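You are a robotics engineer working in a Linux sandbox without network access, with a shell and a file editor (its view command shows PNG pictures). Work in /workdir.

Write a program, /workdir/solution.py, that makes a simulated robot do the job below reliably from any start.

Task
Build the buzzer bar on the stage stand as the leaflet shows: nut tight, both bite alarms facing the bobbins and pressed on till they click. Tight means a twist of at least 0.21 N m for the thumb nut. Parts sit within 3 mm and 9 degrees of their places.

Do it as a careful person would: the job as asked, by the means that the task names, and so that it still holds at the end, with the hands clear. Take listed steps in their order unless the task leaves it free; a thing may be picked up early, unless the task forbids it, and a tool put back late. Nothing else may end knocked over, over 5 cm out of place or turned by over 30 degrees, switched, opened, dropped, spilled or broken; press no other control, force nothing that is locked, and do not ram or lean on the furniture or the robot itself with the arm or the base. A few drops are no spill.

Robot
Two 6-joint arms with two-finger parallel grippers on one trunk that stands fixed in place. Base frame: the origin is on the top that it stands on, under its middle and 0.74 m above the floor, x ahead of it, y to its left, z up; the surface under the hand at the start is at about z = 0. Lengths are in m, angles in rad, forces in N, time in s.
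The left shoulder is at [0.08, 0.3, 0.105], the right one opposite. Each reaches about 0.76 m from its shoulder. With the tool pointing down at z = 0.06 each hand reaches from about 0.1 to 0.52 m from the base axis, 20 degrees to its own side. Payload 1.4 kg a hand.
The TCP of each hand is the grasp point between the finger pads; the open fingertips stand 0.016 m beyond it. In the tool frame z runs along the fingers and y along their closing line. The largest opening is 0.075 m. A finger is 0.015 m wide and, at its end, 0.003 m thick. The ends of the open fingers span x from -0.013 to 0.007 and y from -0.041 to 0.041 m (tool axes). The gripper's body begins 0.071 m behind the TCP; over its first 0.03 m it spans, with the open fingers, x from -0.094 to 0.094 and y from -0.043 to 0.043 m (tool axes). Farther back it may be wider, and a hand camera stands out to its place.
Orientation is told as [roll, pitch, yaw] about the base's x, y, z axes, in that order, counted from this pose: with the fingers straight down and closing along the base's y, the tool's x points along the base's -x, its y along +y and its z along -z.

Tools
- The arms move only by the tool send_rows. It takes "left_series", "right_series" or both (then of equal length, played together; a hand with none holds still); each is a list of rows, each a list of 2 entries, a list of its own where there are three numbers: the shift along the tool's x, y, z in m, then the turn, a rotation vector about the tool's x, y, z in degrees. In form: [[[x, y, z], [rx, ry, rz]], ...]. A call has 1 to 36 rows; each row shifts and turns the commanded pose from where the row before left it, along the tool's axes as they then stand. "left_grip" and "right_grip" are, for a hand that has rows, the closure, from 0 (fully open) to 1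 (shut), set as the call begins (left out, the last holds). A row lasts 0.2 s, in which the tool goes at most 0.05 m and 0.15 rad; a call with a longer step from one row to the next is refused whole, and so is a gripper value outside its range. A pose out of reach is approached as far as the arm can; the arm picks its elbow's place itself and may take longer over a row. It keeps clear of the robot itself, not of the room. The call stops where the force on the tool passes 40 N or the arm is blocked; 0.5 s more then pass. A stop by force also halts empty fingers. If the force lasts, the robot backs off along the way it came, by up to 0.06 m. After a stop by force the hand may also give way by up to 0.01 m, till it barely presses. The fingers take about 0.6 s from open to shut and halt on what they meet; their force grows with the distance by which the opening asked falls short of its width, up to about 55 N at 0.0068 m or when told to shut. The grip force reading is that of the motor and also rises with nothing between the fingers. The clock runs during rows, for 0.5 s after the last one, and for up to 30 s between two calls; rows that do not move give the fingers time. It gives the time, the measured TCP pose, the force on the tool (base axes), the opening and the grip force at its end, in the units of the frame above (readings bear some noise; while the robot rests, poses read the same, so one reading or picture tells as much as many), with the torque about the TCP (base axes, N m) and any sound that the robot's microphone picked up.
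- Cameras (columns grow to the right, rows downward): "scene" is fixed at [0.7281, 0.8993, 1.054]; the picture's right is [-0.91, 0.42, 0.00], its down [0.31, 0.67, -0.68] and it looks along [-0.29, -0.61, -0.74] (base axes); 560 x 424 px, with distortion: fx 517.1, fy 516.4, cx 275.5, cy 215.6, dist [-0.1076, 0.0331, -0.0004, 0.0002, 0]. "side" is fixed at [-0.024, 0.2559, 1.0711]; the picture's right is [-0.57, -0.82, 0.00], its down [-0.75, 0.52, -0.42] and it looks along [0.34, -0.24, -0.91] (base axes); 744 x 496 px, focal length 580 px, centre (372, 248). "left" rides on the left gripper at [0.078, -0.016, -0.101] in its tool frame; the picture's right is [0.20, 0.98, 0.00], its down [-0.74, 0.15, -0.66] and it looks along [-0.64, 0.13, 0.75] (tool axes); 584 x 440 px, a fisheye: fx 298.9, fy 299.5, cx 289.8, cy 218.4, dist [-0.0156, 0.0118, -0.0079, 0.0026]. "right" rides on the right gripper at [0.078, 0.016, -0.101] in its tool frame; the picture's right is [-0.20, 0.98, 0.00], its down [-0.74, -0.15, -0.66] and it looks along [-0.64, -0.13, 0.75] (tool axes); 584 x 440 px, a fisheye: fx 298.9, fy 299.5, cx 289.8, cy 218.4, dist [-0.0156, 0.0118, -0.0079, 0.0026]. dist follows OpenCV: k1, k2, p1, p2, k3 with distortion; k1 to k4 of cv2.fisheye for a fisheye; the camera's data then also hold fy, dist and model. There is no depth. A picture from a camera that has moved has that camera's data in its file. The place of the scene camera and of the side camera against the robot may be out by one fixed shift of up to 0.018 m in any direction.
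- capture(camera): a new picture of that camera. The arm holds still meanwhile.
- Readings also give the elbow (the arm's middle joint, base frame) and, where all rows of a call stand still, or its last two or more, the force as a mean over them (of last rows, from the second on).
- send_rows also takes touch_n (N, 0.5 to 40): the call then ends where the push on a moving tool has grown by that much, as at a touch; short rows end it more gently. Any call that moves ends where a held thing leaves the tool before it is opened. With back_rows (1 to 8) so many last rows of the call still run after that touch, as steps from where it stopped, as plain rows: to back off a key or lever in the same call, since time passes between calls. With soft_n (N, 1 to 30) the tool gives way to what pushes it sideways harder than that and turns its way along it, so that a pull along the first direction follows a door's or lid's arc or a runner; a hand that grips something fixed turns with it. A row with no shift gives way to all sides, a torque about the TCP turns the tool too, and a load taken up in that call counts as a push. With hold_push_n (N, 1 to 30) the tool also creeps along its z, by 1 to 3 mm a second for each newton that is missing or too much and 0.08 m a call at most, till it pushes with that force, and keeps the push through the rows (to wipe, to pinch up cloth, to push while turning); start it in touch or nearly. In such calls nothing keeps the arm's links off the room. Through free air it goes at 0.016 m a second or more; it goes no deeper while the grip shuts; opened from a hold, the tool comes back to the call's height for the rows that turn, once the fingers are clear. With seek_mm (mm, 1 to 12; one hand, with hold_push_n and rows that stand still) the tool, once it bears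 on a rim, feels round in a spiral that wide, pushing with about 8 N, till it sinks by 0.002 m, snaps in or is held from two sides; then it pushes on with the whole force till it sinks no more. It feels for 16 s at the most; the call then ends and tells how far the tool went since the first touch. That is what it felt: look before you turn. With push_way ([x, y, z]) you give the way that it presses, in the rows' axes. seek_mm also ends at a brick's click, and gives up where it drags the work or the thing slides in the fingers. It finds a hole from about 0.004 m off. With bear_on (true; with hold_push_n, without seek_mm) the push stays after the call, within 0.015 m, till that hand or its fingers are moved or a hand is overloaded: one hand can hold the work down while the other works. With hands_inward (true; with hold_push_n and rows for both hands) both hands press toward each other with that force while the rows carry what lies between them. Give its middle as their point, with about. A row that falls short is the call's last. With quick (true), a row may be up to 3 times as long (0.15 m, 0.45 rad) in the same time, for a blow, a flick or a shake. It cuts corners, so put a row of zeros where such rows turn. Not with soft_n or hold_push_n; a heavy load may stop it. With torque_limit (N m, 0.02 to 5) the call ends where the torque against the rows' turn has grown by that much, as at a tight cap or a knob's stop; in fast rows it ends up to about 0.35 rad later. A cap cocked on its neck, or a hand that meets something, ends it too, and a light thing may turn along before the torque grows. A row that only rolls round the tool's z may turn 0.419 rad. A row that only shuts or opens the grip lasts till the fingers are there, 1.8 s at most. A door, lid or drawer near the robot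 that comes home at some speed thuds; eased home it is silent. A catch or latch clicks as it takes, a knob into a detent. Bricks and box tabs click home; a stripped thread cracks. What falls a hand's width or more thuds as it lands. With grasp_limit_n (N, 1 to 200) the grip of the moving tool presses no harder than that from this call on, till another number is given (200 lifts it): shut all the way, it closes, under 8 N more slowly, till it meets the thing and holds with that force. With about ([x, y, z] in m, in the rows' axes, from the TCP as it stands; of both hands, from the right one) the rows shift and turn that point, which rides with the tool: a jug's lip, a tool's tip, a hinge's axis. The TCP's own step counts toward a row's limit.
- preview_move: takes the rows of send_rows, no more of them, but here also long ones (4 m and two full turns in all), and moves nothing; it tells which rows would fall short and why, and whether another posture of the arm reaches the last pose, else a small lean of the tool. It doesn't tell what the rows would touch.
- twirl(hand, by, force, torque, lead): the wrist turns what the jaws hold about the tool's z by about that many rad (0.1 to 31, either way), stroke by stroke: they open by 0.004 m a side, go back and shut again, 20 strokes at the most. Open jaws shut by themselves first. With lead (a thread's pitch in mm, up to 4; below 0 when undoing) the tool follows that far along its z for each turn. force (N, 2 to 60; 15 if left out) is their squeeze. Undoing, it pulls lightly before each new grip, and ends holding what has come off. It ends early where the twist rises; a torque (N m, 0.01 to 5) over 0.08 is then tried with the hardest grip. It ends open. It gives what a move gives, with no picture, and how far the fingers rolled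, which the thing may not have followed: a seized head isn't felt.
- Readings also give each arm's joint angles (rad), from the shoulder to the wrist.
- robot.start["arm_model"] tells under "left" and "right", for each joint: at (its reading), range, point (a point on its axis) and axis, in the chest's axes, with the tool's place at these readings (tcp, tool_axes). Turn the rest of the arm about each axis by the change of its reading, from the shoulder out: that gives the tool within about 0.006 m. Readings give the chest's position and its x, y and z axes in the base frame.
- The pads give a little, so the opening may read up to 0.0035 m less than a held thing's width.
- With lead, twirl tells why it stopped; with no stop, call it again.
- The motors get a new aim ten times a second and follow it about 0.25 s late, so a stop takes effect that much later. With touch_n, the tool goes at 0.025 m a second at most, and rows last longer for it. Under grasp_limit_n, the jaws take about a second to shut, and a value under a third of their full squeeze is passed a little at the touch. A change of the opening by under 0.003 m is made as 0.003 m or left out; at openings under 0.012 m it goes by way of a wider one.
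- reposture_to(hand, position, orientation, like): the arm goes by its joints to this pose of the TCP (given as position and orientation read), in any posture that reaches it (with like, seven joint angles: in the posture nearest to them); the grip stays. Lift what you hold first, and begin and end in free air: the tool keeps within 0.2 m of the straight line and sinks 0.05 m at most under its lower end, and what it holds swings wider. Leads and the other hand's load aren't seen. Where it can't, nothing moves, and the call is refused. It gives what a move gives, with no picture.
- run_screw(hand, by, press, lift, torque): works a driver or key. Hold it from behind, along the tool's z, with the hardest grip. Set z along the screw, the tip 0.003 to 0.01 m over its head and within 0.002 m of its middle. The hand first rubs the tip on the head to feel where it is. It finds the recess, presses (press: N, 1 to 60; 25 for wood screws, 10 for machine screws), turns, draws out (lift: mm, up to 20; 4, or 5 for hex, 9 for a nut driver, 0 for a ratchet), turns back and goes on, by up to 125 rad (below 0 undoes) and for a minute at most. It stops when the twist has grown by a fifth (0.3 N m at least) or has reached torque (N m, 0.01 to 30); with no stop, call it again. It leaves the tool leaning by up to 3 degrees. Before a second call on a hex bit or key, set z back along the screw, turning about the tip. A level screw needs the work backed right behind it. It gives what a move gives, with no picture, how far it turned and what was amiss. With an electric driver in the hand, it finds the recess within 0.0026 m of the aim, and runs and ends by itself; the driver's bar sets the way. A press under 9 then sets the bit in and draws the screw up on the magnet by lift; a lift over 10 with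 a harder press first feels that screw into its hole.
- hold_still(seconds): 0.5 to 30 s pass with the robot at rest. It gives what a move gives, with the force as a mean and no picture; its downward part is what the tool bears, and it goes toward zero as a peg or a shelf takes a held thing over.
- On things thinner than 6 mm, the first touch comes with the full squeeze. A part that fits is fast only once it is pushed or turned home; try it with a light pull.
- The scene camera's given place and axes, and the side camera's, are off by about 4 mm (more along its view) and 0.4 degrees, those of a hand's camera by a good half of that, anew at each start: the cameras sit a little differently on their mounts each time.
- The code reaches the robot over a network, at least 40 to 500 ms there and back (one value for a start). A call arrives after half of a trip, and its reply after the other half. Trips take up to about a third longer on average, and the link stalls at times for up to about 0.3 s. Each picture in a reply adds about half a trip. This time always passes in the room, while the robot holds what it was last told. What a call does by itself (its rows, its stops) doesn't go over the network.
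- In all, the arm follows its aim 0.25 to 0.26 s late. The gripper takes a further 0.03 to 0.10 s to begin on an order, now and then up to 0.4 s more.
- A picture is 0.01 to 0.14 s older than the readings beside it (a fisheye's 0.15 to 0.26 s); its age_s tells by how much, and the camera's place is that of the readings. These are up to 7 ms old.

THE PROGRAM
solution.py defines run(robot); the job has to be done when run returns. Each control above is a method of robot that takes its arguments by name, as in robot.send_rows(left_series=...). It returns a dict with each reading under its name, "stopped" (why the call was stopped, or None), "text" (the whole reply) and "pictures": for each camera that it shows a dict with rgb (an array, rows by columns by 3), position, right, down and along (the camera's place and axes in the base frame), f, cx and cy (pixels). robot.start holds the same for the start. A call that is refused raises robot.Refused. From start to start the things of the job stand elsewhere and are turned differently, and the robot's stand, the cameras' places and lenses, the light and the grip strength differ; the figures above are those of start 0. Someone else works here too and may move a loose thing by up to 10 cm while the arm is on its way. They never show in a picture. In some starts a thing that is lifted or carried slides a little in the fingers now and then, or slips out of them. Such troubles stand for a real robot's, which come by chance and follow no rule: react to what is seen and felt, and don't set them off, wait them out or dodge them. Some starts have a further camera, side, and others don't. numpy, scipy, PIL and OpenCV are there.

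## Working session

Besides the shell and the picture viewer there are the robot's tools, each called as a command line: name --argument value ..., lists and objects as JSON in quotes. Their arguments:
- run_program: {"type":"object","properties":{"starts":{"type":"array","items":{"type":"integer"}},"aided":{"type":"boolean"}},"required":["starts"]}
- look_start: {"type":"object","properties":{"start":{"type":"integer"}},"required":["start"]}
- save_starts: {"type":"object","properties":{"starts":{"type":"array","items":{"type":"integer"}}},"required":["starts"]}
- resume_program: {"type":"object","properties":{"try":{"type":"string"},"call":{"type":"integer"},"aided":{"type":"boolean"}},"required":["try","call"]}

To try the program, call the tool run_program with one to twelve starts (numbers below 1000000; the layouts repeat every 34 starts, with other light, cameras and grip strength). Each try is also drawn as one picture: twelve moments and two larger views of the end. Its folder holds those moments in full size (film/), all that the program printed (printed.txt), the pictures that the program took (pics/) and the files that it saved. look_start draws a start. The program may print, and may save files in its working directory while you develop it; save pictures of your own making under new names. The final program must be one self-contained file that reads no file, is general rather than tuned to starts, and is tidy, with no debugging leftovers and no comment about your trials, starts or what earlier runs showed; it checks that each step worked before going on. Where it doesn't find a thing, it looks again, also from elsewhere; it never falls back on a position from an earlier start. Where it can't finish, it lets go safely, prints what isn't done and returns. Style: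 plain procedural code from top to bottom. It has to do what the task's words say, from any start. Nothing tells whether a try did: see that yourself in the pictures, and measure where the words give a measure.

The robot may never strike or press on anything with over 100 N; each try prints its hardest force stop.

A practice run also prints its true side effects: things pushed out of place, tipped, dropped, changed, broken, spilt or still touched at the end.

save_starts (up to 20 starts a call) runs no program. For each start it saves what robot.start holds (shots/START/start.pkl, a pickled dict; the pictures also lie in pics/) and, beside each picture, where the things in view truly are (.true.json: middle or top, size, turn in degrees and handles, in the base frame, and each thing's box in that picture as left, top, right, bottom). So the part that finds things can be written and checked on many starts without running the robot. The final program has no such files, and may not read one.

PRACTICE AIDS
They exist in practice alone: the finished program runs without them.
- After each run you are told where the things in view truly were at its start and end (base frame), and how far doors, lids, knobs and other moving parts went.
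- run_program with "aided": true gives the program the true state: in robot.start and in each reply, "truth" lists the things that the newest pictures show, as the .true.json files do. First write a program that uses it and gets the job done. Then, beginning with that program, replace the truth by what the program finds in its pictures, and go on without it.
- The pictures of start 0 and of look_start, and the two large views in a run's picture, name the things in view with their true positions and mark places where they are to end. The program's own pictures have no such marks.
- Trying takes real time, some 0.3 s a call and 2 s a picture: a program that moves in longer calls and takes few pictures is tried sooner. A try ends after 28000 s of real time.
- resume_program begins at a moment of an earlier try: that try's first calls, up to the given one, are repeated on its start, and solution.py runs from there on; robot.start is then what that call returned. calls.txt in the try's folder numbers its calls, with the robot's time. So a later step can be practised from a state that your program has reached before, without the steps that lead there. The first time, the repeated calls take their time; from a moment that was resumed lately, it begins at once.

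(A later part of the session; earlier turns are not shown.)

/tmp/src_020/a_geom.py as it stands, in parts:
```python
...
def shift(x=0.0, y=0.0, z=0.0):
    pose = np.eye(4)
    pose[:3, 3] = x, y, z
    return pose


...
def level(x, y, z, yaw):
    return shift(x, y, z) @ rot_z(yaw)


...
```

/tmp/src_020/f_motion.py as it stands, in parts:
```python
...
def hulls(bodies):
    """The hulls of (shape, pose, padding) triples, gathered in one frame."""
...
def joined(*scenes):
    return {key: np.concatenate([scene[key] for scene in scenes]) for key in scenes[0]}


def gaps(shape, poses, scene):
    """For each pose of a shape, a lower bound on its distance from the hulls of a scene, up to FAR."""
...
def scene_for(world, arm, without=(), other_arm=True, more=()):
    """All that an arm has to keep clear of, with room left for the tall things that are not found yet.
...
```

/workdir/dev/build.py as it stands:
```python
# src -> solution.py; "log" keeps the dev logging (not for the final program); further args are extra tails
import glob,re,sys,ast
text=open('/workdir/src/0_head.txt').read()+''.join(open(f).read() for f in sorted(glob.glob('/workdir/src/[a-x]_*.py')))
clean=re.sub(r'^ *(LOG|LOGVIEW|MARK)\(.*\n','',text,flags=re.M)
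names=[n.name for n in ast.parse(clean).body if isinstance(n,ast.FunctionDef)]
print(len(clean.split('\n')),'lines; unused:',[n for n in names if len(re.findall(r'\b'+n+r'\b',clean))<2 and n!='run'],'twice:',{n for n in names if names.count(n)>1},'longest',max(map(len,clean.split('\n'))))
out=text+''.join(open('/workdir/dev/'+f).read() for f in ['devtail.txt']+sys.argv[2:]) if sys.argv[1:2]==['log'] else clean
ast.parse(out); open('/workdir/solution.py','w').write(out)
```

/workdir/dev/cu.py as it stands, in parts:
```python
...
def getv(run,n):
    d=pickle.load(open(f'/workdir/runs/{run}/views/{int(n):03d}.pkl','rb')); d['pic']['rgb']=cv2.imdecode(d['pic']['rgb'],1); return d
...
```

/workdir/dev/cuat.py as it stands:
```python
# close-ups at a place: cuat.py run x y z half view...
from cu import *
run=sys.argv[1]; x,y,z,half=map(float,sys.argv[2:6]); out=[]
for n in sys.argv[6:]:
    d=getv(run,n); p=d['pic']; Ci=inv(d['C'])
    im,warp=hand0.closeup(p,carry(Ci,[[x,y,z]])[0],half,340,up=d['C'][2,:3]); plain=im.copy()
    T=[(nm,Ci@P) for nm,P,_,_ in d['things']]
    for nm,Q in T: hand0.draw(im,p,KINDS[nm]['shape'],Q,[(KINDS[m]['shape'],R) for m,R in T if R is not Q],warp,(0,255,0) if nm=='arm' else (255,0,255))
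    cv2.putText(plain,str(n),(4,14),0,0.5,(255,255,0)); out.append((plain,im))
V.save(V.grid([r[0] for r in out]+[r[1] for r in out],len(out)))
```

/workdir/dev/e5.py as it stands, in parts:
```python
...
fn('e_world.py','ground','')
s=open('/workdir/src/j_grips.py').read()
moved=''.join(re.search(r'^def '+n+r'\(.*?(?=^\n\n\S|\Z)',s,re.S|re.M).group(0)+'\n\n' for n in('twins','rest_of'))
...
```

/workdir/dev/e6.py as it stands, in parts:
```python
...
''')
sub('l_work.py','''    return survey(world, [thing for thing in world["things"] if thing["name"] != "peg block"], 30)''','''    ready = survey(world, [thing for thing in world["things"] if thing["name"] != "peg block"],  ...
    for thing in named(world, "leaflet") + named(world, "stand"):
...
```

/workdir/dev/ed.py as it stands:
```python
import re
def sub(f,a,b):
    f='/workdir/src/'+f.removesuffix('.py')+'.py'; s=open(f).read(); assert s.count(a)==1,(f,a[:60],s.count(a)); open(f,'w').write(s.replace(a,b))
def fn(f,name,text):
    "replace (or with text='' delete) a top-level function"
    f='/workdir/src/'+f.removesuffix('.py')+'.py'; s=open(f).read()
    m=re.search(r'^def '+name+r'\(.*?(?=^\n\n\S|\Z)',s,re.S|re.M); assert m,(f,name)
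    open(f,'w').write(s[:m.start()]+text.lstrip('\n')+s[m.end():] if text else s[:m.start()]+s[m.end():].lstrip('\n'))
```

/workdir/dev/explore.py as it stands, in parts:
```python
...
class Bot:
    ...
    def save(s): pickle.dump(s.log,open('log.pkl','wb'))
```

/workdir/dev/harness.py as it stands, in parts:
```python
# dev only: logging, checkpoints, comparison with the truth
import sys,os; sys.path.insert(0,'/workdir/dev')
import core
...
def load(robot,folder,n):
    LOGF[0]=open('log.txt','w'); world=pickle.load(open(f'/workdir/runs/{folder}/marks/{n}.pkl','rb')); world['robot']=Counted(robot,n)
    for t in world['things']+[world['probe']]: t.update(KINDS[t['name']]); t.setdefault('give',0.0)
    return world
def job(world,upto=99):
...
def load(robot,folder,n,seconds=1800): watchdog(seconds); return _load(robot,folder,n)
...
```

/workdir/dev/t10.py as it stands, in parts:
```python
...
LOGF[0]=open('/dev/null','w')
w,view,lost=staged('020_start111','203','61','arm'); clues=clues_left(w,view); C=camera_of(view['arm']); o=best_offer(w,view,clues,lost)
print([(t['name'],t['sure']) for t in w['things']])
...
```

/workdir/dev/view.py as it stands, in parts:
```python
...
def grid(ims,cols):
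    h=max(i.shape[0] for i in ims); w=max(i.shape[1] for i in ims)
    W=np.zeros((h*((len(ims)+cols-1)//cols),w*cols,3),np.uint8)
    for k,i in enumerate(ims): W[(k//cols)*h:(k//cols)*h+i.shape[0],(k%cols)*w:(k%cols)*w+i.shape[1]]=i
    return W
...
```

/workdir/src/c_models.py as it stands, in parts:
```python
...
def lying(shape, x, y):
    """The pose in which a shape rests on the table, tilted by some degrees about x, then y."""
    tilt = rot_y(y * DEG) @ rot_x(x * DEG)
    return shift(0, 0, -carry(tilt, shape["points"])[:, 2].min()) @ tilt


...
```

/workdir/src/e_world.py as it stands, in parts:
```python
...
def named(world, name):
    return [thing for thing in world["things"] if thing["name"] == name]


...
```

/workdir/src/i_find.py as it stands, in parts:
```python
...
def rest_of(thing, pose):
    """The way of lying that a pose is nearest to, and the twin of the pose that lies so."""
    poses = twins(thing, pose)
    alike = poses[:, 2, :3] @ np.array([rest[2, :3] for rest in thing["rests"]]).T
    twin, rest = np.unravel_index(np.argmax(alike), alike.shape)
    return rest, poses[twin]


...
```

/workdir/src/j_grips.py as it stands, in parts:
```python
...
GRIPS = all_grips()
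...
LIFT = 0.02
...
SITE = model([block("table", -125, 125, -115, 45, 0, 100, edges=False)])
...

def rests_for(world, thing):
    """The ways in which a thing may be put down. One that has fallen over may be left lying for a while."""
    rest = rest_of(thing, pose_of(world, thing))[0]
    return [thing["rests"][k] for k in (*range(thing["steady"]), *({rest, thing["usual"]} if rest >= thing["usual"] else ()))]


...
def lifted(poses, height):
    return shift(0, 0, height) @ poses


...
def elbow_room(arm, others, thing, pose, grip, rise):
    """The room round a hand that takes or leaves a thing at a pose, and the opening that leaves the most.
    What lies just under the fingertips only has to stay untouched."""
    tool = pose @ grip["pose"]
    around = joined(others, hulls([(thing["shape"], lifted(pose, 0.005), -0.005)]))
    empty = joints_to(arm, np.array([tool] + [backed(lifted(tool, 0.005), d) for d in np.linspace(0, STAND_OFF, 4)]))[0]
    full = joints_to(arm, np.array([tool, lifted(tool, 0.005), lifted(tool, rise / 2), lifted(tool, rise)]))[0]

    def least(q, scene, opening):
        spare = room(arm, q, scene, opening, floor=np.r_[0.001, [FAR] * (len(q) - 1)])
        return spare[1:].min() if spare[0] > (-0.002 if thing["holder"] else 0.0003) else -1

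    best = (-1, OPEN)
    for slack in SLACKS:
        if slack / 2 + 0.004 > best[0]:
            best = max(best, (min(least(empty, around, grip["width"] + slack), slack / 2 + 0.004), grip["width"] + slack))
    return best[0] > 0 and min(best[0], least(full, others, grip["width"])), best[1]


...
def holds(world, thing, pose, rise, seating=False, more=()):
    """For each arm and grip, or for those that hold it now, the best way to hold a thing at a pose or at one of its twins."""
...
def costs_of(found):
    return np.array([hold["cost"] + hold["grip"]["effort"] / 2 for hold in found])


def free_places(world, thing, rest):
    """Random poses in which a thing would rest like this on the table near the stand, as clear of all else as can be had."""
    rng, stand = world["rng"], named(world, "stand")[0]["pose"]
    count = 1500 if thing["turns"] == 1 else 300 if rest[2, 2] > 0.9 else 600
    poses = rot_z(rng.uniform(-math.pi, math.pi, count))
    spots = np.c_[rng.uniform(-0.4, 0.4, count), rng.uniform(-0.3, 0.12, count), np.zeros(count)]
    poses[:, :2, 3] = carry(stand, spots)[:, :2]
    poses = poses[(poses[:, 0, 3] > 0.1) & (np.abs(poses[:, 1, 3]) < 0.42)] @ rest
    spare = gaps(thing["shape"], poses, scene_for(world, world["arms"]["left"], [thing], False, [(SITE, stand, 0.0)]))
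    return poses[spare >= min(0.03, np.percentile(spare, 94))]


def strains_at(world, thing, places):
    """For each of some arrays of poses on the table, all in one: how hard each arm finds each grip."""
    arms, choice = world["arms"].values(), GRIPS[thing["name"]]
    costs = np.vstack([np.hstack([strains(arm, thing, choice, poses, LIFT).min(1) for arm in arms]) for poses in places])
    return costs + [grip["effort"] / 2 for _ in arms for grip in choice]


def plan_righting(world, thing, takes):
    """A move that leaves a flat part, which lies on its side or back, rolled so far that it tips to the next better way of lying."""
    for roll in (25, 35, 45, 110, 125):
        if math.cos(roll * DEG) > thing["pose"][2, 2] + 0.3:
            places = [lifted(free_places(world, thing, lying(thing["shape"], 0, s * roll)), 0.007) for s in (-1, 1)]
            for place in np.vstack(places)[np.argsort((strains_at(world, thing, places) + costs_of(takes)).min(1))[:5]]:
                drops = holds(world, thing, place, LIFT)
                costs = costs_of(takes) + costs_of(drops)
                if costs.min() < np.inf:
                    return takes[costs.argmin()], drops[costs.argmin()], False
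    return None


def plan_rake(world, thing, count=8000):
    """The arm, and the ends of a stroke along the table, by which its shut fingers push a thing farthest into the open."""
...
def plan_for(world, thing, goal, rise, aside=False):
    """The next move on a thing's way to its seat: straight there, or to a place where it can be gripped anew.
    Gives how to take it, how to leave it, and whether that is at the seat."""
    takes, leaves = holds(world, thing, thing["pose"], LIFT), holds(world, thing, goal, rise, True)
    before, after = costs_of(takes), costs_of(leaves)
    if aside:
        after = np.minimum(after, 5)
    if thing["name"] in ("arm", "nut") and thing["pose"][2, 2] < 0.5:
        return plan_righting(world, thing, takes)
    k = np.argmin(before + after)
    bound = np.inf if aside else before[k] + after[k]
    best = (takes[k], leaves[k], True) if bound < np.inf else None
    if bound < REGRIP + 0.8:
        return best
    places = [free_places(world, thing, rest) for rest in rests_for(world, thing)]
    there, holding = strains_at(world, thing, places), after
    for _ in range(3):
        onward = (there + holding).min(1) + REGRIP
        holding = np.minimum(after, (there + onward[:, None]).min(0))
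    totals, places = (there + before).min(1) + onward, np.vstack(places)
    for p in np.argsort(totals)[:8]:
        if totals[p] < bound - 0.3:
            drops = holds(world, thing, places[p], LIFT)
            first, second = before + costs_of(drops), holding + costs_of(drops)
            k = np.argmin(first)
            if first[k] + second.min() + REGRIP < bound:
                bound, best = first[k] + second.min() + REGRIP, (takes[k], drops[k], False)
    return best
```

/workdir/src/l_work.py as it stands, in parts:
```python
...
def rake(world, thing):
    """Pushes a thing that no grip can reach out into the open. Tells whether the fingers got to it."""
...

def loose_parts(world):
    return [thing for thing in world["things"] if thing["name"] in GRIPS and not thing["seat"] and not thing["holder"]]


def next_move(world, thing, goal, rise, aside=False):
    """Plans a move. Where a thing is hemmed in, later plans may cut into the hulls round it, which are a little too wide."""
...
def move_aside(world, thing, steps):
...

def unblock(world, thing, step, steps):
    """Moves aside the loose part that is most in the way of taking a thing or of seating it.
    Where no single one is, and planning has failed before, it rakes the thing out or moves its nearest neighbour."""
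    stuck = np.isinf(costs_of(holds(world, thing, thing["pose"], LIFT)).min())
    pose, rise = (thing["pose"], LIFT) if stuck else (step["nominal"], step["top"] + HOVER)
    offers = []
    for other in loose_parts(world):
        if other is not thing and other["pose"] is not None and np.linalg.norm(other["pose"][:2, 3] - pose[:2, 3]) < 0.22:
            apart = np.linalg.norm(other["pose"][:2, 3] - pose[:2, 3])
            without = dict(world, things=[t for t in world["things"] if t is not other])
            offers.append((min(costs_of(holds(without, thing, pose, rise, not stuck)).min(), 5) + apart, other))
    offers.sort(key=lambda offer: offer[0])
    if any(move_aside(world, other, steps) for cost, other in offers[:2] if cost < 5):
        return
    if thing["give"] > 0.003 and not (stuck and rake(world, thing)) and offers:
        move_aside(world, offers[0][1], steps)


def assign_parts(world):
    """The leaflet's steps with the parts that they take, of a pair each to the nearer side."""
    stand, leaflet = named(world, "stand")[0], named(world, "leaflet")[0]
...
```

```bash
cd /workdir; grep -v "^   seen [b-z]\|^   vague [b-z]\|^   unclear [b-z]" runs/023_start111/log.txt | cut -c1-190 | grep -n "" | sed -n '1,400p' | grep -v "^[0-9]*:   seen arm\|:look\|:go [a-z]* [0-9]" | head -90
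```

```text
1:MARK step 3 arm 338 883.700
4:   unclear arm False 11.474 -0.533 {sha=0.15 agr=-0.27 col=0.00 see=1.00 bar=0.77 len=372 step=2.6}
5:   vague arm False 1.000 114.755 -0.535 11.474 {sha=0.15 agr=-0.27 col=0.00 see=1.00 bar=0.79 len=378 step=2.5}
6:found arm [ 0.21  -0.013 -3.089] [-0.94   0.071 -0.335] 2.315 {sha=0.82 agr=0.97 col=0.00 see=1.00 bar=0.71 len=247 step=1.2}
15:no plan arm
17:PICK ears right 0.176 0.063 0.000 [ 0.     0.025  0.043  2.092 -2.092  0.257] [ 0.227 -0.12   0.042]
18:go right None
19:PICK ears right 0.089 0.063 0.000 [ 0.     0.025  0.068  2.092  2.092 -0.257] [ 0.227 -0.12   0.067]
27:at grip [-0.461  0.419  0.585  2.366 -0.34  -1.524] [-1.5, -1.4, -1.2]
28:closed 40.700 41.200 34.100
30:   shifted nut {sha=0.50 agr=0.35 col=0.00 see=1.00 bar=0.63 len=75 step=0.8}
32:PUT ears [ 0.162 -0.066  0.   ]
36:down [ 0.303  0.492 -0.786 -1.256 -2.021  0.99 ] [0.1, -0.2, 4.9]
39:no plan arm
41:PICK red bobbin right 0.138 0.041 0.000 [0.    0.    0.02  0.    3.142 0.   ] [0.265 0.074 0.02 ]
49:at grip [-0.116 -0.816  0.17   3.4    0.33  -0.827] [1.7, 3.1, 1.0]
50:closed 19.000 19.200 33.800
52:   shifted bar {sha=0.87 agr=0.70 col=0.00 see=0.65 bar=0.85 len=1102 step=5.8}
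55:PUT red bobbin [ 0.108 -0.017  0.   ]
59:down [-1.047  0.179 -0.632 -2.821 -0.8    1.034] [0.4, 2.5, 5.8]
61:   shifted arm {sha=0.58 agr=-0.39 col=0.00 see=0.49 bar=1.00 len=187 step=1.1}
63:no plan arm
65:PICK ears left 0.059 0.063 0.000 [-0.     0.023  0.068 -2.021  2.021  0.375] [ 0.156 -0.088  0.068]
71:at grip [-0.147  0.089 -0.252 -1.784  0.622  5.775] [0.3, -0.6, 1.7]
72:closed 40.700 41.200 33.600
75:PUT ears [0.389 0.245 0.   ]
79:down [ 0.489  0.78  -0.352  4.071 -5.745 -0.763] [-1.8, 0.1, 4.1]
82:no plan arm
84:PICK red bobbin right 0.116 0.033 0.000 [-0.     0.     0.02   0.     3.019  0.   ] [ 0.108 -0.018  0.02 ]
87:   shifted nut {sha=0.67 agr=0.23 col=0.00 see=1.00 bar=0.48 len=46 step=1.2}
90:found red bobbin [ 0.065  0.052 -0.241] [0. 0. 1.] 2.430 {sha=0.81 agr=0.68 col=0.41 see=0.90 bar=1.00 len=257 step=4.4}
91:pick: not there [-0.059  0.058  0.007  0.193  0.002  1.558]
96:PICK red bobbin right 0.224 0.028 0.000 [ 0.001  0.     0.02  -0.    -2.897 -0.   ] [0.067 0.052 0.02 ]
102:at grip [-0.856  0.078  1.211 -2.703 -1.337  1.164] [-1.0, 0.3, -1.9]
103:closed 19.000 19.200 34.100
105:PUT red bobbin [ 0.12  -0.037  0.   ]
108:   vague arm True 0.317 54.617 -0.299 0.853 {sha=0.31 agr=0.22 col=0.00 see=0.49 bar=1.00 len=207 step=0.6}
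109:down [ 0.255  0.214 -1.179 -3.169 -1.788  3.403] [2.9, 2.3, 0.3]
111:   vague arm True 0.163 91.107 -0.409 0.821 {sha=0.20 agr=0.25 col=0.00 see=0.29 bar=1.00 len=121 step=0.7}
112:no plan arm
114:PICK red bobbin left 0.062 0.041 0.000 [-0.     0.     0.02   0.     3.019  0.   ] [ 0.119 -0.037  0.02 ]
120:at grip [ 0.276  0.035 -0.224 -0.807 -3.811  1.224] [-0.1, 0.2, 0.2]
121:closed 18.600 19.200 33.700
124:PUT red bobbin [0.126 0.048 0.   ]
127:down [ 0.772 -0.013 -0.282 -2.749 -0.135 -3.545] [-1.8, 0.9, 3.1]
129:no plan arm
131:PICK red bobbin right 0.066 0.041 0.000 [-0.     0.     0.02   0.     3.019  0.   ] [0.126 0.046 0.02 ]
135:   vague arm False 1.000 106.530 -0.220 0.854 {sha=0.45 agr=-0.18 col=0.00 see=1.00 bar=1.00 len=445 step=0.4}
136:found arm [-0.034  0.338  1.846] [ 0.998  0.07  -0.001] 2.067 {sha=0.62 agr=1.00 col=0.00 see=0.89 bar=1.00 len=140 step=1.3}
140:at grip [-0.18  -0.054  0.503 -3.771 -0.289 -0.004] [-1.4, -5.6, -0.5]
141:closed 19.000 19.200 34.000
145:PUT red bobbin [0.104 0.036 0.   ]
149:down [-0.602  0.628 -0.921  1.765  0.79   1.935] [0.2, -0.5, 0.7]
151:   shifted nut {sha=0.70 agr=0.77 col=0.00 see=0.64 bar=0.62 len=48 step=1.8}
155:   unclear arm True 6.775 -0.532 {sha=0.01 agr=0.83 col=0.00 see=0.73 bar=1.00 len=282 step=1.3}
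156:   vague arm False 0.846 76.515 -0.530 6.775 {sha=0.01 agr=0.83 col=0.00 see=0.73 bar=1.00 len=283 step=1.4}
159:hint arm [0.186 0.647 1.427] [-0.998  0.07  -0.001] 1.141 {sha=0.67 agr=0.75 col=0.00 see=0.62 bar=1.00 len=75 step=0.8}
162:   vague arm False 1.000 82.929 -0.740 5.829 {sha=0.01 agr=-0.73 col=0.00 see=0.83 bar=1.00 len=280 step=2.7}
163:hint arm [0.092 0.469 1.969] [-0.94   0.071 -0.335] 0.930 {sha=0.49 agr=0.93 col=0.00 see=1.00 bar=1.00 len=551 step=3.2}
166:   unclear arm False 6.464 -0.473 {sha=0.07 agr=0.85 col=0.00 see=0.67 bar=1.00 len=255 step=2.5}
167:   vague arm False 0.865 93.208 -0.447 6.464 {sha=0.09 agr=0.85 col=0.00 see=0.66 bar=1.00 len=251 step=3.4}
168:hint arm [ 0.105  0.465 -2.4  ] [ 0.998  0.07  -0.001] 1.088 {sha=0.46 agr=0.98 col=0.00 see=1.00 bar=1.00 len=542 step=1.5}
172:found arm [ 0.209 -0.013  3.142] [-0.94   0.071 -0.335] 2.282 {sha=0.67 agr=0.56 col=0.00 see=0.85 bar=1.00 len=387 step=4.3}
179:   shifted red bobbin {sha=0.84 agr=0.70 col=0.53 see=0.85 bar=1.00 len=253 step=4.7}
180:   shifted arm {sha=0.44 agr=0.54 col=0.00 see=1.00 bar=1.00 len=408 step=1.5}
182:no plan arm
184:PICK red bobbin right 0.078 0.041 0.000 [0.    0.    0.02  0.    3.142 0.   ] [0.103 0.037 0.02 ]
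191:   vague arm True 0.250 47.950 -0.470 0.907 {sha=0.24 agr=-0.45 col=0.00 see=0.39 bar=1.00 len=129 step=0.8}
192:at grip [-0.022  0.707  0.657 -3.02  -3.967 -3.924] [0.5, 0.2, 1.0]
193:closed 19.000 19.200 33.800
196:PUT red bobbin [ 0.162 -0.055  0.   ]
200:down [-0.001  0.372 -1.397  0.971  1.253  2.901] [-0.1, 0.3, 3.3]
202:   vague arm True 0.413 93.923 -0.212 1.008 {sha=0.35 agr=0.56 col=0.00 see=0.66 bar=1.00 len=299 step=0.9}
203:no plan arm
205:PICK red bobbin left 0.050 0.041 0.000 [-0.001  0.     0.02   0.     2.897  0.   ] [ 0.161 -0.055  0.02 ]
211:at grip [-0.131 -0.152  0.238  2.397 -5.061  1.49 ] [-1.3, 1.4, 1.0]
212:closed 19.000 19.200 33.200
215:PUT red bobbin [ 0.107 -0.004  0.   ]
219:down [-0.603  0.064 -0.569  2.634 -0.142  0.495] [-0.4, -0.4, 4.2]
222:no plan arm
223:PICK red bobbin left 0.135 0.033 0.000 [0.    0.    0.02  0.    3.142 0.   ] [ 0.107 -0.005  0.02 ]
226:   vague arm True 0.385 50.063 -0.123 0.695 {sha=0.51 agr=0.05 col=0.00 see=0.61 bar=1.00 len=207 step=1.6}
228:   vague arm True 0.279 47.304 -0.172 0.712 {sha=0.51 agr=-0.27 col=0.00 see=0.41 bar=1.00 len=155 step=0.2}
229:at grip [ 0.168  0.149  0.036  1.255 -3.797  1.657] [0.6, -1.8, 1.5]
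230:closed 19.000 19.200 35.300
232:   vague arm True 0.356 52.944 -0.158 0.760 {sha=0.55 agr=-0.43 col=0.00 see=0.57 bar=1.00 len=221 step=0.3}
233:PUT red bobbin [0.108 0.021 0.   ]
237:down [-0.348  0.479 -0.541 -3.975  3.644  2.619] [-0.9, -1.7, 2.7]
246:no plan arm
248:PICK red bobbin right 0.092 0.041 0.000 [ 0.     0.     0.02  -0.    -3.019 -0.   ] [0.108 0.021 0.02 ]
```

```bash
cd /workdir; grep -v "^   seen [b-z]\|^   vague [b-z]\|^   unclear [b-z]" runs/023_start111/log.txt | cut -c1-190 | sed -n '249,400p' | grep -v "^go [a-z]* [0-9]" | tail -42; cd dev; python3 cuat.py 023_start111 0.225 -0.04 0.02 0.07 116 117 $(ls ../runs/023_start111/views | tail -4 | cut -c1-3)
```

```text
look 179 right
   unclear arm True 10.001 -0.237 {sha=0.33 agr=0.50 col=0.00 see=0.30 bar=1.00 len=116 step=1.4}
   vague arm True 0.221 41.037 -0.255 10.001 {sha=0.31 agr=0.51 col=0.00 see=0.38 bar=1.00 len=152 step=1.4}
look 180 right
   seen arm True 1.000 91.176 0.192 0.711 {sha=0.75 agr=0.57 col=0.00 see=1.00 bar=0.93 len=363 step=0.8}
   seen arm True 0.942 85.655 0.057 10.818 {sha=0.63 agr=0.49 col=0.00 see=0.88 bar=1.00 len=395 step=2.8}
look 181 right
   seen arm True 0.606 28.697 0.144 0.657 {sha=0.68 agr=0.71 col=0.00 see=0.58 bar=0.83 len=117 step=4.0}
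   seen arm True 1.000 114.043 -0.040 3.811 {sha=0.50 agr=0.69 col=0.00 see=1.00 bar=1.00 len=406 step=2.1}
PICK arm left 0.482 0.027 0.000 [-0.007 -0.038  0.004  1.209  1.209  1.209] [ 0.226 -0.048  0.017]
look 182 left
   seen arm True 0.827 135.093 -0.027 1.307 {sha=0.53 agr=0.57 col=0.00 see=0.96 bar=1.00 len=515 step=2.1}
look 183 left
   seen arm True 0.827 152.736 -0.075 1.096 {sha=0.47 agr=0.75 col=0.00 see=0.92 bar=1.00 len=516 step=2.1}
at grip [ 0.353 -0.146 -0.127 -4.632 -0.598  3.559] [0.9, -1.5, 1.7]
closed 7.200 5.400 49.000
look 184 left
   shifted arm {sha=0.60 agr=0.95 col=0.00 see=0.56 bar=1.00 len=380 step=4.0}
   seen arm True 0.394 104.428 0.148 12.835 {sha=0.69 agr=0.97 col=0.00 see=0.50 bar=1.00 len=349 step=3.2}
PUT arm None
look 185 left
   seen arm True 0.385 98.927 0.135 2.067 {sha=0.68 agr=0.97 col=0.00 see=0.51 bar=1.00 len=370 step=1.2}
PUT arm None
look 186 left
   seen arm True 0.385 98.925 0.130 2.066 {sha=0.67 agr=0.97 col=0.00 see=0.52 bar=1.00 len=378 step=1.0}
PUT arm None
look 187 left
   seen arm True 0.385 98.925 0.131 2.066 {sha=0.67 agr=0.97 col=0.00 see=0.53 bar=1.00 len=384 step=1.1}
PUT arm None
PUT arm None
PUT arm None
PUT arm None
look 188 left
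   seen arm True 0.385 98.926 0.132 2.066 {sha=0.67 agr=0.97 col=0.00 see=0.53 bar=1.00 len=382 step=1.1}
PUT arm None
look 189 left
   seen arm True 0.385 98.928 0.118 2.066 {sha=0.66 agr=0.98 col=0.00 see=0.51 bar=1.00 len=357 step=1.3}
PUT arm None
look 190 left
   seen arm True 0.385 98.929 0.108 2.066 {sha=0.65 agr=0.97 col=0.00 see=0.51 bar=1.00 len=361 step=1.3}
PUT arm None
FAILED 3
```

View /workdir/pics/a.png

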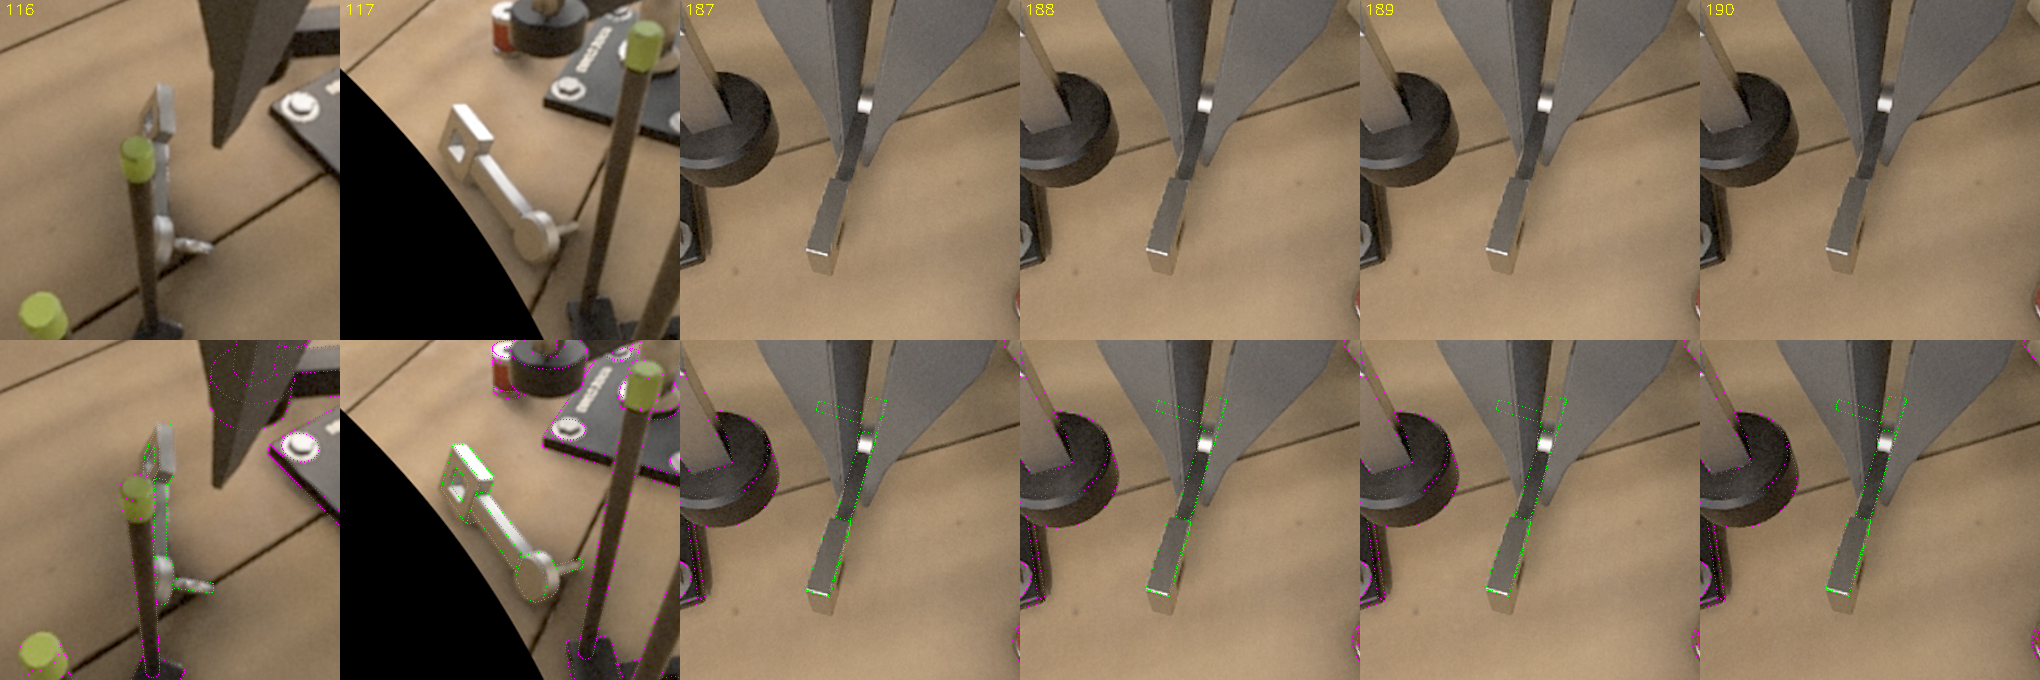

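```bash
cd /workdir/dev; cat > e8.py <<'E'
from ed import *
fn('j_grips.py','plan_righting','''def plan_righting(world, thing, takes):
    """A move that leaves a flat part, which lies on its side or back, rolled so far that it tips to the next better way of lying,
    or else leaves it as it lies, in the open."""
    rolls = [roll for roll in (25, 35, 45, 110, 125) if math.cos(roll * DEG) > thing["pose"][2, 2] + 0.3]
    as_it_lies = thing["rests"][rest_of(thing, thing["pose"])[0]]
    for rests in [[lying(thing["shape"], 0, s * roll) for s in (-1, 1)] for roll in rolls] + [[as_it_lies]]:
        places = [lifted(free_places(world, thing, rest), 0.007) for rest in rests]
        for place in np.vstack(places)[np.argsort((strains_at(world, thing, places) + costs_of(takes)).min(1))[:5]]:
            drops = holds(world, thing, place, LIFT)
            costs = costs_of(takes) + costs_of(drops)
            if costs.min() < np.inf:
                return takes[costs.argmin()], drops[costs.argmin()], False
    return None
''')
sub('j_grips.py','''    if aside:
        after''','''    if before.min() == np.inf:
        return None
    if aside:
        after''')
sub('j_grips.py','''    around = joined(others, hulls([(thing["shape"], lifted(pose, 0.005), -0.005)]))
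''','''    around = others if thing["holder"] else joined(others, hulls([(thing["shape"], lifted(pose, 0.005), -0.005)]))
''')
sub('j_grips.py','''    spare = gaps(thing["shape"], poses, scene_for(world, world["arms"]["left"], [thing], False, [(SITE, stand, 0.0)]))
''','''    hemmed = [(other["shape"], other["pose"], 0.08) for other in loose_parts(world) if other["give"] and other is not thing]
    spare = gaps(thing["shape"], poses, scene_for(world, world["arms"]["left"], [thing], False, [(SITE, stand, 0.0)] + hemmed))
''')
fn('l_work.py','loose_parts','')
sub('j_grips.py','''def rests_for(world''','''def loose_parts(world):
    return [thing for thing in world["things"] if thing["name"] in GRIPS and not thing["seat"] and not thing["holder"]]


def rests_for(world''')
fn('l_work.py','unblock','''def unblock(world, thing, step, steps):
    """Moves aside the loose part that bars the most grips for taking a thing or for seating it.
    Where none does, and planning has failed before, it rakes the thing out or moves its nearest neighbour."""
    at_seat = costs_of(holds(world, thing, step["nominal"], step["top"] + HOVER, True)).min() == np.inf
    pose, rise = (step["nominal"], step["top"] + HOVER) if at_seat else (thing["pose"], LIFT)

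    def apart(other):
        return np.linalg.norm(other["pose"][:2, 3] - pose[:2, 3])

    def grips_without(other):
        emptier = dict(world, things=[t for t in world["things"] if t is not other])
        return np.isfinite(costs_of(holds(emptier, thing, pose, rise, at_seat))).sum()

    near = sorted((other for other in loose_parts(world) if other is not thing and other["sure"] and apart(other) < 0.22), key=apart)
    gains = np.array([grips_without(other) for other in near]) - grips_without(None)
    if any(move_aside(world, near[k], steps) for k in np.argsort(-gains, kind="stable")[:2] if gains[k] > 0):
        return
    if thing["give"] > 0.003 and (at_seat or not rake(world, thing)) and near:
        move_aside(world, near[0], steps)
''')
E
python3 e8.py; grep -n "the job" -A6 ../src/l_work.py | head -12; cd ..; python3 dev/build.py log; cat > solution.py <<'E'
import sys; sys.path.insert(0,'/workdir/dev')
from harness import *
def run(robot):
    world=load(robot,'020_start111',338)
    t=[t for t in named(world,'arm') if not t['seat']][0]
    put(world,t,level(0.24,-0.08,0,1.0),np.r_[[0.005]*2,0.0002,0.005,0.005,0.2],shift(0.24,-0.08)); t.update(sure=False,sights=0,fallen=True,hint=None,failures=[])
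    job(world,4)
E
```

```text
404:# ---------------------------------------------------------------- the job
405-
406-def next_move(world, thing, goal, rise, aside=False):
407-    """Plans a move. Where a thing is hemmed in, later plans may cut into the hulls round it, which are a little too wide."""
408-    face_right(world, thing)
409-    plan = plan_for(world, thing, goal, rise, aside)
410-    if plan is None:
2516 lines; unused: [] twice: set() longest 147
```

resume_program --try "020_start111" --call 338

```text
start 111: the program ran to its end; ended at 1283 s after 179 calls; force stops 0; side effects: none; picture: runs/024_start111/film.png
truly, at the start (base frame, m): buzzer bar middle [0.324, 0.161, 0.022], turned -45.0 degrees; bobbin arm middle [0.457, 0.174, 0.014], turned 69.0 degrees; snag ears middle [0.679, 0.161, 0.06], turned -126.0 degrees; red bobbin middle [0.267, 0.07, 0.014], turned 42.0 degrees; bobbin arm middle [0.115, -0.095, 0.014], turned 9.0 degrees; snag ears middle [0.243, -0.127, 0.06], turned 77.0 degrees; blue bobbin middle [0.139, 0.182, 0.014], turned -157.0 degrees; thumb nut middle [0.47, 0.071, 0.006], turned -150.0 degrees; red bite alarm middle [0.568, 0.085, 0.016], turned 172.0 degrees; blue bite alarm middle [0.187, 0.034, 0.016], turned 97.0 degrees; peg block middle [0.141, -0.198, 0.012], turned -135.0 degrees; leaflet middle [0.508, -0.237, 0.133], turned -143.0 degrees; peg block middle [0.552, 0.212, 0.012], turned -135.0 degrees
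truly, at the end (base frame, m): buzzer bar middle [0.321, 0.032, 0.084], turned -135.0 degrees; bobbin arm middle [0.351, 0.122, 0.089], turned -135.0 degrees; snag ears middle [0.679, 0.161, 0.06], turned -126.0 degrees; red bobbin middle [0.267, 0.07, 0.014], turned 42.0 degrees; bobbin arm middle [0.231, 0.002, 0.089], turned -135.0 degrees; snag ears middle [0.212, 0.152, 0.06], turned -173.0 degrees; blue bobbin middle [0.139, 0.182, 0.014], turned -157.0 degrees; thumb nut middle [0.332, 0.021, 0.082], turned -150.0 degrees; red bite alarm middle [0.286, 0.299, 0.044], turned 175.0 degrees; blue bite alarm middle [0.378, 0.389, 0.044], turned 30.0 degrees; peg block middle [0.141, -0.198, 0.012], turned -135.0 degrees; leaflet middle [0.508, -0.237, 0.133], turned -143.0 degrees; peg block middle [0.552, 0.212, 0.012], turned -135.0 degrees
```

```bash
cd /workdir; grep -v "^   \|^look\|^go [a-z]* [0-9]\|^lower\|^lined" runs/024_start111/log.txt | cut -c1-170
```

```text
MARK step 3 arm 338 883.700
found arm [ 0.208 -0.009 -3.092] [-0.94   0.071 -0.335] 2.264 {sha=0.80 agr=0.96 col=0.00 see=1.00 bar=0.69 len=241 step=1.4}
no plan arm
PICK ears right 0.080 0.063 0.000 [ 0.     0.025  0.068  2.021  2.021 -0.375] [ 0.226 -0.119  0.067]
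at grip [ 0.313  0.05   0.175 -0.645 -0.719  1.085] [-0.1, 0.2, 0.4]
closed 40.700 41.200 33.900
PUT ears [0.207 0.162 0.   ]
down [-0.506  0.631  0.181 -1.735 -2.667 -0.173] [0.0, 1.4, 2.2]
PICK arm left 0.761 0.015 0.349 [-0.007 -0.038  0.001  0.948  0.948  1.354] [ 0.221 -0.049  0.018]
at grip [ 0.377  0.013 -0.3    2.085  3.007  1.423] [2.7, -5.2, 0.8]
closed 7.200 6.154 48.000
PUT arm [ 0.159 -0.044  0.014]
down [-0.289 -0.051 -0.481 -0.095 -1.376 -0.022] [1.0, -0.6, 0.7]
PICK arm right 0.089 0.030 0.349 [-0.013 -0.003  0.006 -1.718  0.992 -0.695] [ 0.164 -0.049  0.026]
at grip [-0.151  0.085 -0.191 -5.425 -3.345 -1.49 ] [-0.8, 0.1, 1.2]
closed 7.200 8.319 45.800
PUT arm [ 0.123 -0.032  0.015]
down [ 1.624 -0.535  1.844  1.614  6.675 -1.287] [-1.6, -1.8, -0.4]
PICK arm left 0.322 0.030 0.349 [-0.012  0.005  0.006  1.807  0.748  0.524] [ 0.135 -0.028  0.025]
at grip [ 0.34  -0.673  0.324  9.14   1.57   2.428] [-0.2, 1.1, 1.3]
closed 7.600 8.319 37.000
PUT arm [ 0.105 -0.008  0.015]
down [-0.607 -2.635 -0.809  4.371 -2.011 -9.427] [-1.4, 0.4, 1.5]
PICK arm left 0.167 0.030 0.349 [-0.013  0.003  0.006  1.718  0.992  0.695] [ 0.113 -0.001  0.026]
at grip [-0.083 -0.133 -0.427  4.767 -1.676 -1.493] [-2.1, 2.5, 0.9]
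closed 7.200 8.319 45.800
PUT arm [ 0.128 -0.021  0.015]
down [-0.395 -0.355 -3.337  4.426 19.517 -2.194] [-0.4, 3.2, 13.5]
HALT None ["row 1 (row 1: the arm can't take that pose from this posture; short by 0.0 m and 0.087 rad)"] [0.1, -0.3, 1.0]
PICK arm right 0.087 0.029 0.000 [-0.013 -0.003  0.004 -1.412  0.815 -0.815] [ 0.118 -0.025  0.026]
hint arm [ 0.758  0.156 -1.177] [ 0.94   0.071 -0.335] 0.984 {sha=0.45 agr=0.39 col=0.00 see=1.00 bar=0.80 len=83 step=5.4}
pick: not there [-0. -0.  0.  0.  0.  0.]
hint arm [-0.032  0.318  0.582] [ 0.94   0.071 -0.335] 1.173 {sha=0.56 agr=0.99 col=0.00 see=0.94 bar=1.00 len=128 step=2.4}
hint arm [-0.033  0.346  2.567] [ 0.94   0.071 -0.335] 1.077 {sha=0.48 agr=0.94 col=0.00 see=0.96 bar=1.00 len=517 step=1.9}
hint arm [0.683 0.551 2.778] [ 0.    -0.276 -0.961] 1.161 {sha=0.74 agr=0.91 col=0.00 see=1.00 bar=1.00 len=119 step=1.3}
found arm [ 0.047 -0.06   1.132] [-0.998  0.07  -0.001] 2.278 {sha=0.74 agr=0.96 col=0.00 see=0.67 bar=1.00 len=458 step=0.9}
no plan arm
PICK arm left 0.495 0.022 0.349 [-0.013  0.002  0.006  1.603  1.23   0.861] [ 0.051 -0.063  0.027]
at grip [ 0.241 -0.239  0.601  5.881  4.065 -5.722] [0.8, -0.6, 1.3]
closed 7.600 8.319 48.500
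PUT arm [ 0.114 -0.051  0.014]
down [ 0.549  0.451  0.137  0.54   1.283 -0.961] [0.3, -1.1, 2.4]
PICK arm right 0.266 0.048 0.000 [-0.02   0.     0.019  2.996 -0.     0.945] [ 0.124 -0.067  0.034]
at grip [ 0.341  0.097 -0.217 -0.766  1.58   1.911] [0.9, -0.8, 1.9]
closed 24.700 25.600 32.900
PUT arm [ 0.291 -0.151  0.012]
down [ 0.317 -0.527 -1.021 -5.706  2.012 -2.037] [2.9, 0.5, -0.3]
PICK arm right 0.052 0.048 0.000 [ 0.     0.002  0.018  2.13   2.13  -0.186] [ 0.291 -0.156  0.018]
at grip [ 0.085 -0.429  0.369 -0.951 -4.292 -2.281] [-1.0, -1.2, 1.4]
closed 25.100 25.600 33.000
FIT arm 0.492
watch 0.533 0.958 0.982 0.269
MARK lined 505 1265.700
SITS arm True [-0.432 -0.08   0.023] [ 0.475  0.069 -0.291]
SEATED arm True [-0.052  0.018  0.198] [ 0.995 -4.05  -0.864]
MARK end 517 1281.700
```

```bash
cd /workdir; grep -n "^look\|^down\|^PICK\|^PUT\| arm .*len\|^closed" runs/024_start111/log.txt | awk -F: '$1>45' | cut -c1-130 | sed -n 1,60p
```

```text
47:   seen arm True 1.000 120.699 -0.114 0.905 {sha=0.46 agr=0.49 col=0.00 see=1.00 bar=1.00 len=449 step=2.6}
48:look 120 right
55:   seen arm True 0.240 23.694 0.293 0.703 {sha=0.83 agr=0.75 col=0.00 see=0.23 bar=0.94 len=64 step=0.3}
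60:   seen arm True 1.000 135.305 -0.117 0.878 {sha=0.46 agr=0.45 col=0.00 see=1.00 bar=1.00 len=501 step=1.9}
62:closed 40.700 41.200 33.900
63:look 121 right
72:   seen arm True 1.000 145.066 -0.066 0.950 {sha=0.50 agr=0.51 col=0.00 see=1.00 bar=1.00 len=541 step=1.3}
73:PUT ears [0.207 0.162 0.   ]
75:look 122 right
78:   seen arm True 0.885 105.589 0.221 0.959 {sha=0.78 agr=0.58 col=0.00 see=0.87 bar=0.94 len=384 step=1.2}
83:down [-0.506  0.631  0.181 -1.735 -2.667 -0.173] [0.0, 1.4, 2.2]
84:look 123 right
87:   seen arm True 1.000 114.097 0.260 0.874 {sha=0.81 agr=0.67 col=0.00 see=1.00 bar=0.93 len=416 step=0.7}
93:PICK arm left 0.761 0.015 0.349 [-0.007 -0.038  0.001  0.948  0.948  1.354] [ 0.221 -0.049  0.018]
95:look 124 left
103:   seen arm True 0.769 136.344 -0.072 0.984 {sha=0.47 agr=0.81 col=0.00 see=0.89 bar=1.00 len=443 step=2.3}
104:look 125 left
111:   seen arm True 0.625 153.230 -0.083 0.999 {sha=0.46 agr=0.84 col=0.00 see=0.84 bar=1.00 len=463 step=2.7}
113:closed 7.200 6.154 48.000
114:look 126 left
120:   seen arm True 0.404 115.366 0.081 9.105 {sha=0.62 agr=0.93 col=0.00 see=0.57 bar=1.00 len=386 step=2.2}
121:PUT arm [ 0.159 -0.044  0.014]
123:look 127 left
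127:   seen arm True 0.394 103.385 0.034 2.770 {sha=0.57 agr=0.95 col=0.00 see=0.56 bar=1.00 len=383 step=0.6}
129:down [-0.289 -0.051 -0.481 -0.095 -1.376 -0.022] [1.0, -0.6, 0.7]
130:look 128 left
134:   seen arm True 0.827 134.188 0.102 4.483 {sha=0.64 agr=0.95 col=0.00 see=0.93 bar=1.00 len=404 step=1.0}
136:PICK arm right 0.089 0.030 0.349 [-0.013 -0.003  0.006 -1.718  0.992 -0.695] [ 0.164 -0.049  0.026]
138:look 129 right
143:   seen arm True 1.000 69.085 0.222 0.627 {sha=0.77 agr=0.62 col=0.00 see=1.00 bar=0.72 len=207 step=1.8}
147:   seen arm True 1.000 135.354 0.166 1.683 {sha=0.71 agr=0.87 col=0.00 see=1.00 bar=1.00 len=546 step=3.7}
148:look 130 right
153:   seen arm True 1.000 70.702 0.257 0.631 {sha=0.80 agr=0.91 col=0.00 see=1.00 bar=0.67 len=156 step=1.1}
157:   seen arm True 1.000 145.013 0.123 1.411 {sha=0.66 agr=0.87 col=0.00 see=1.00 bar=1.00 len=584 step=2.4}
159:closed 7.200 8.319 45.800
160:look 131 right
165:   seen arm True 0.827 67.796 0.289 0.654 {sha=0.83 agr=1.00 col=0.00 see=0.80 bar=0.14 len=39 step=0.3}
169:   seen arm True 0.846 132.336 0.061 18.020 {sha=0.60 agr=0.87 col=0.00 see=0.88 bar=1.00 len=603 step=1.5}
170:PUT arm [ 0.123 -0.032  0.015]
172:look 132 right
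177:   seen arm True 0.933 70.866 0.224 0.657 {sha=0.76 agr=0.77 col=0.00 see=1.00 bar=0.42 len=122 step=1.7}
180:   seen arm True 0.846 121.929 0.033 1.780 {sha=0.57 agr=0.74 col=0.00 see=0.83 bar=1.00 len=544 step=0.8}
181:down [ 1.624 -0.535  1.844  1.614  6.675 -1.287] [-1.6, -1.8, -0.4]
182:look 133 right
187:   seen arm True 0.827 65.117 0.220 0.625 {sha=0.79 agr=0.48 col=0.00 see=1.00 bar=0.60 len=163 step=1.1}
190:   seen arm True 1.000 128.730 0.171 4.484 {sha=0.71 agr=0.86 col=0.00 see=1.00 bar=1.00 len=573 step=2.2}
192:PICK arm left 0.322 0.030 0.349 [-0.012  0.005  0.006  1.807  0.748  0.524] [ 0.135 -0.028  0.025]
194:look 134 left
199:   seen arm True 1.000 77.172 -0.058 1.469 {sha=0.56 agr=0.15 col=0.00 see=1.00 bar=1.00 len=350 step=3.0}
201:look 135 left
203:   seen arm True 0.673 75.161 -0.088 1.225 {sha=0.55 agr=0.06 col=0.00 see=0.83 bar=1.00 len=300 step=3.5}
206:closed 7.600 8.319 37.000
207:look 136 left
209:   unclear arm True 11.955 0.201 {sha=0.80 agr=0.33 col=0.00 see=0.50 bar=1.00 len=108 step=1.7}
210:   seen arm True 0.327 73.442 0.398 11.955 {sha=0.94 agr=0.78 col=0.00 see=0.32 bar=1.00 len=110 step=1.5}
211:PUT arm [ 0.105 -0.008  0.015]
213:look 137 left
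219:   seen arm True 0.231 58.038 0.373 5.310 {sha=0.91 agr=0.79 col=0.00 see=0.39 bar=1.00 len=94 step=0.9}
221:down [-0.607 -2.635 -0.809  4.371 -2.011 -9.427] [-1.4, 0.4, 1.5]
222:look 138 left
```

```bash
cd /workdir/dev; cat > e8.py <<'E'
from ed import *
fn('j_grips.py','plan_righting','''def plan_righting(world, thing, takes):
    """A move that leaves a flat part, which lies on its side or back, rolled so far that it tips to the next better way of lying.
    That takes a square grip; with any other the part is left as it lies, in the open."""
    square = np.where([take["grip"]["askew"] for take in takes], np.inf, costs_of(takes))
    choices = [([lying(thing["shape"], 0, s * roll) for s in (-1, 1)], square) for roll in (25, 35, 45, 110, 125)
               if math.cos(roll * DEG) > thing["pose"][2, 2] + 0.3 and square.min() < np.inf]
    for rests, before in choices + [([thing["rests"][rest_of(thing, thing["pose"])[0]]], costs_of(takes))]:
        places = [lifted(free_places(world, thing, rest), 0.007) for rest in rests]
        for place in np.vstack(places)[np.argsort((strains_at(world, thing, places) + before).min(1))[:5]]:
            drops = holds(world, thing, place, LIFT)
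            costs = before + costs_of(drops)
            if costs.min() < np.inf:
                return takes[costs.argmin()], drops[costs.argmin()], False
    return None
''')
E
python3 e8.py; grep -B12 "^hint arm \[-0.03\|^found arm \[-0.03" ../runs/024_start111/log.txt ../runs/023_start111/log.txt | grep "look\|hint\|found" | cut -c1-100; grep -B12 "^hint arm \[ *0.105\|^hint arm \[0.092" ../runs/023_start111/log.txt | grep "look"
```

```text
../runs/024_start111/log.txt-hint arm [ 0.758  0.156 -1.177] [ 0.94   0.071 -0.335] 0.984 {sha=0.45 
../runs/024_start111/log.txt-look 145 right
../runs/024_start111/log.txt:hint arm [-0.032  0.318  0.582] [ 0.94   0.071 -0.335] 1.173 {sha=0.56 
../runs/024_start111/log.txt-look 146 left
../runs/024_start111/log.txt:hint arm [-0.033  0.346  2.567] [ 0.94   0.071 -0.335] 1.077 {sha=0.48 
../runs/023_start111/log.txt-look 146 right
../runs/023_start111/log.txt:found arm [-0.034  0.338  1.846] [ 0.998  0.07  -0.001] 2.067 {sha=0.62
look 152 right
look 153 left
look 154 left
```

```bash
cd /workdir/dev; cat > t14.py <<'E'
from cu import *
V.save(V.grid([getv(r,n)['pic']['rgb'] for r,n in (('024_start111',145),('024_start111',146),('023_start111',153))],3))
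E
python3 t14.py
```

```text
(no output)
```

View /workdir/pics/a.png

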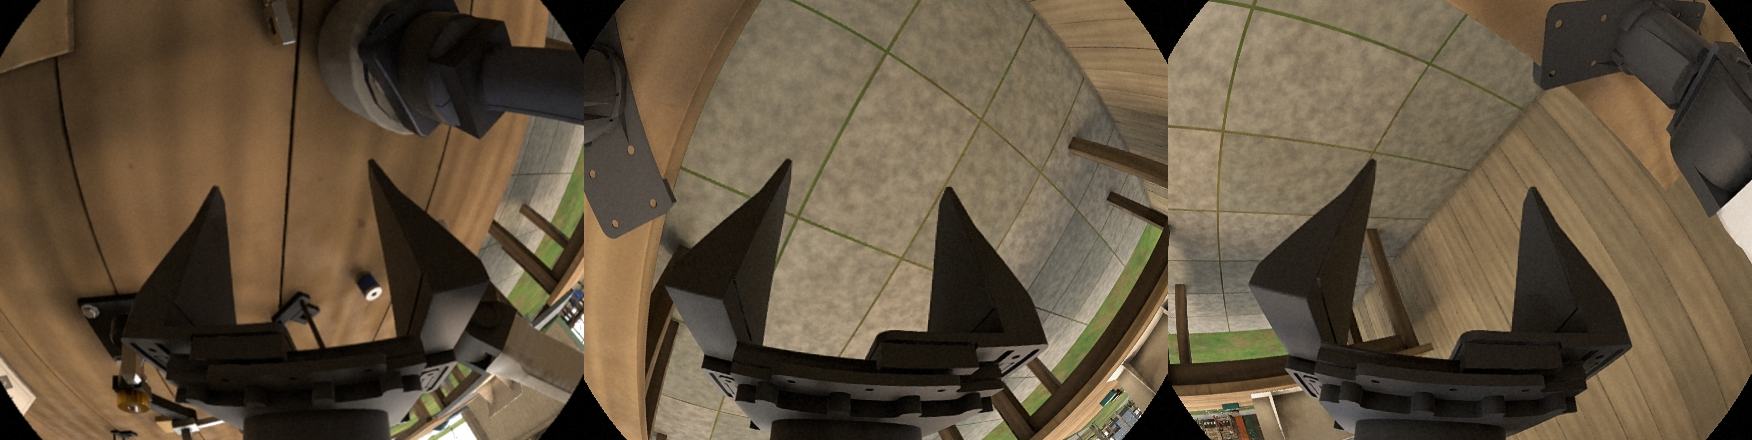

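```bash
cd /workdir; python3 dev/build.py log; rm -rf /tmp/src_025; cp -r src /tmp/src_025
```

```text
2517 lines; unused: [] twice: set() longest 147
```

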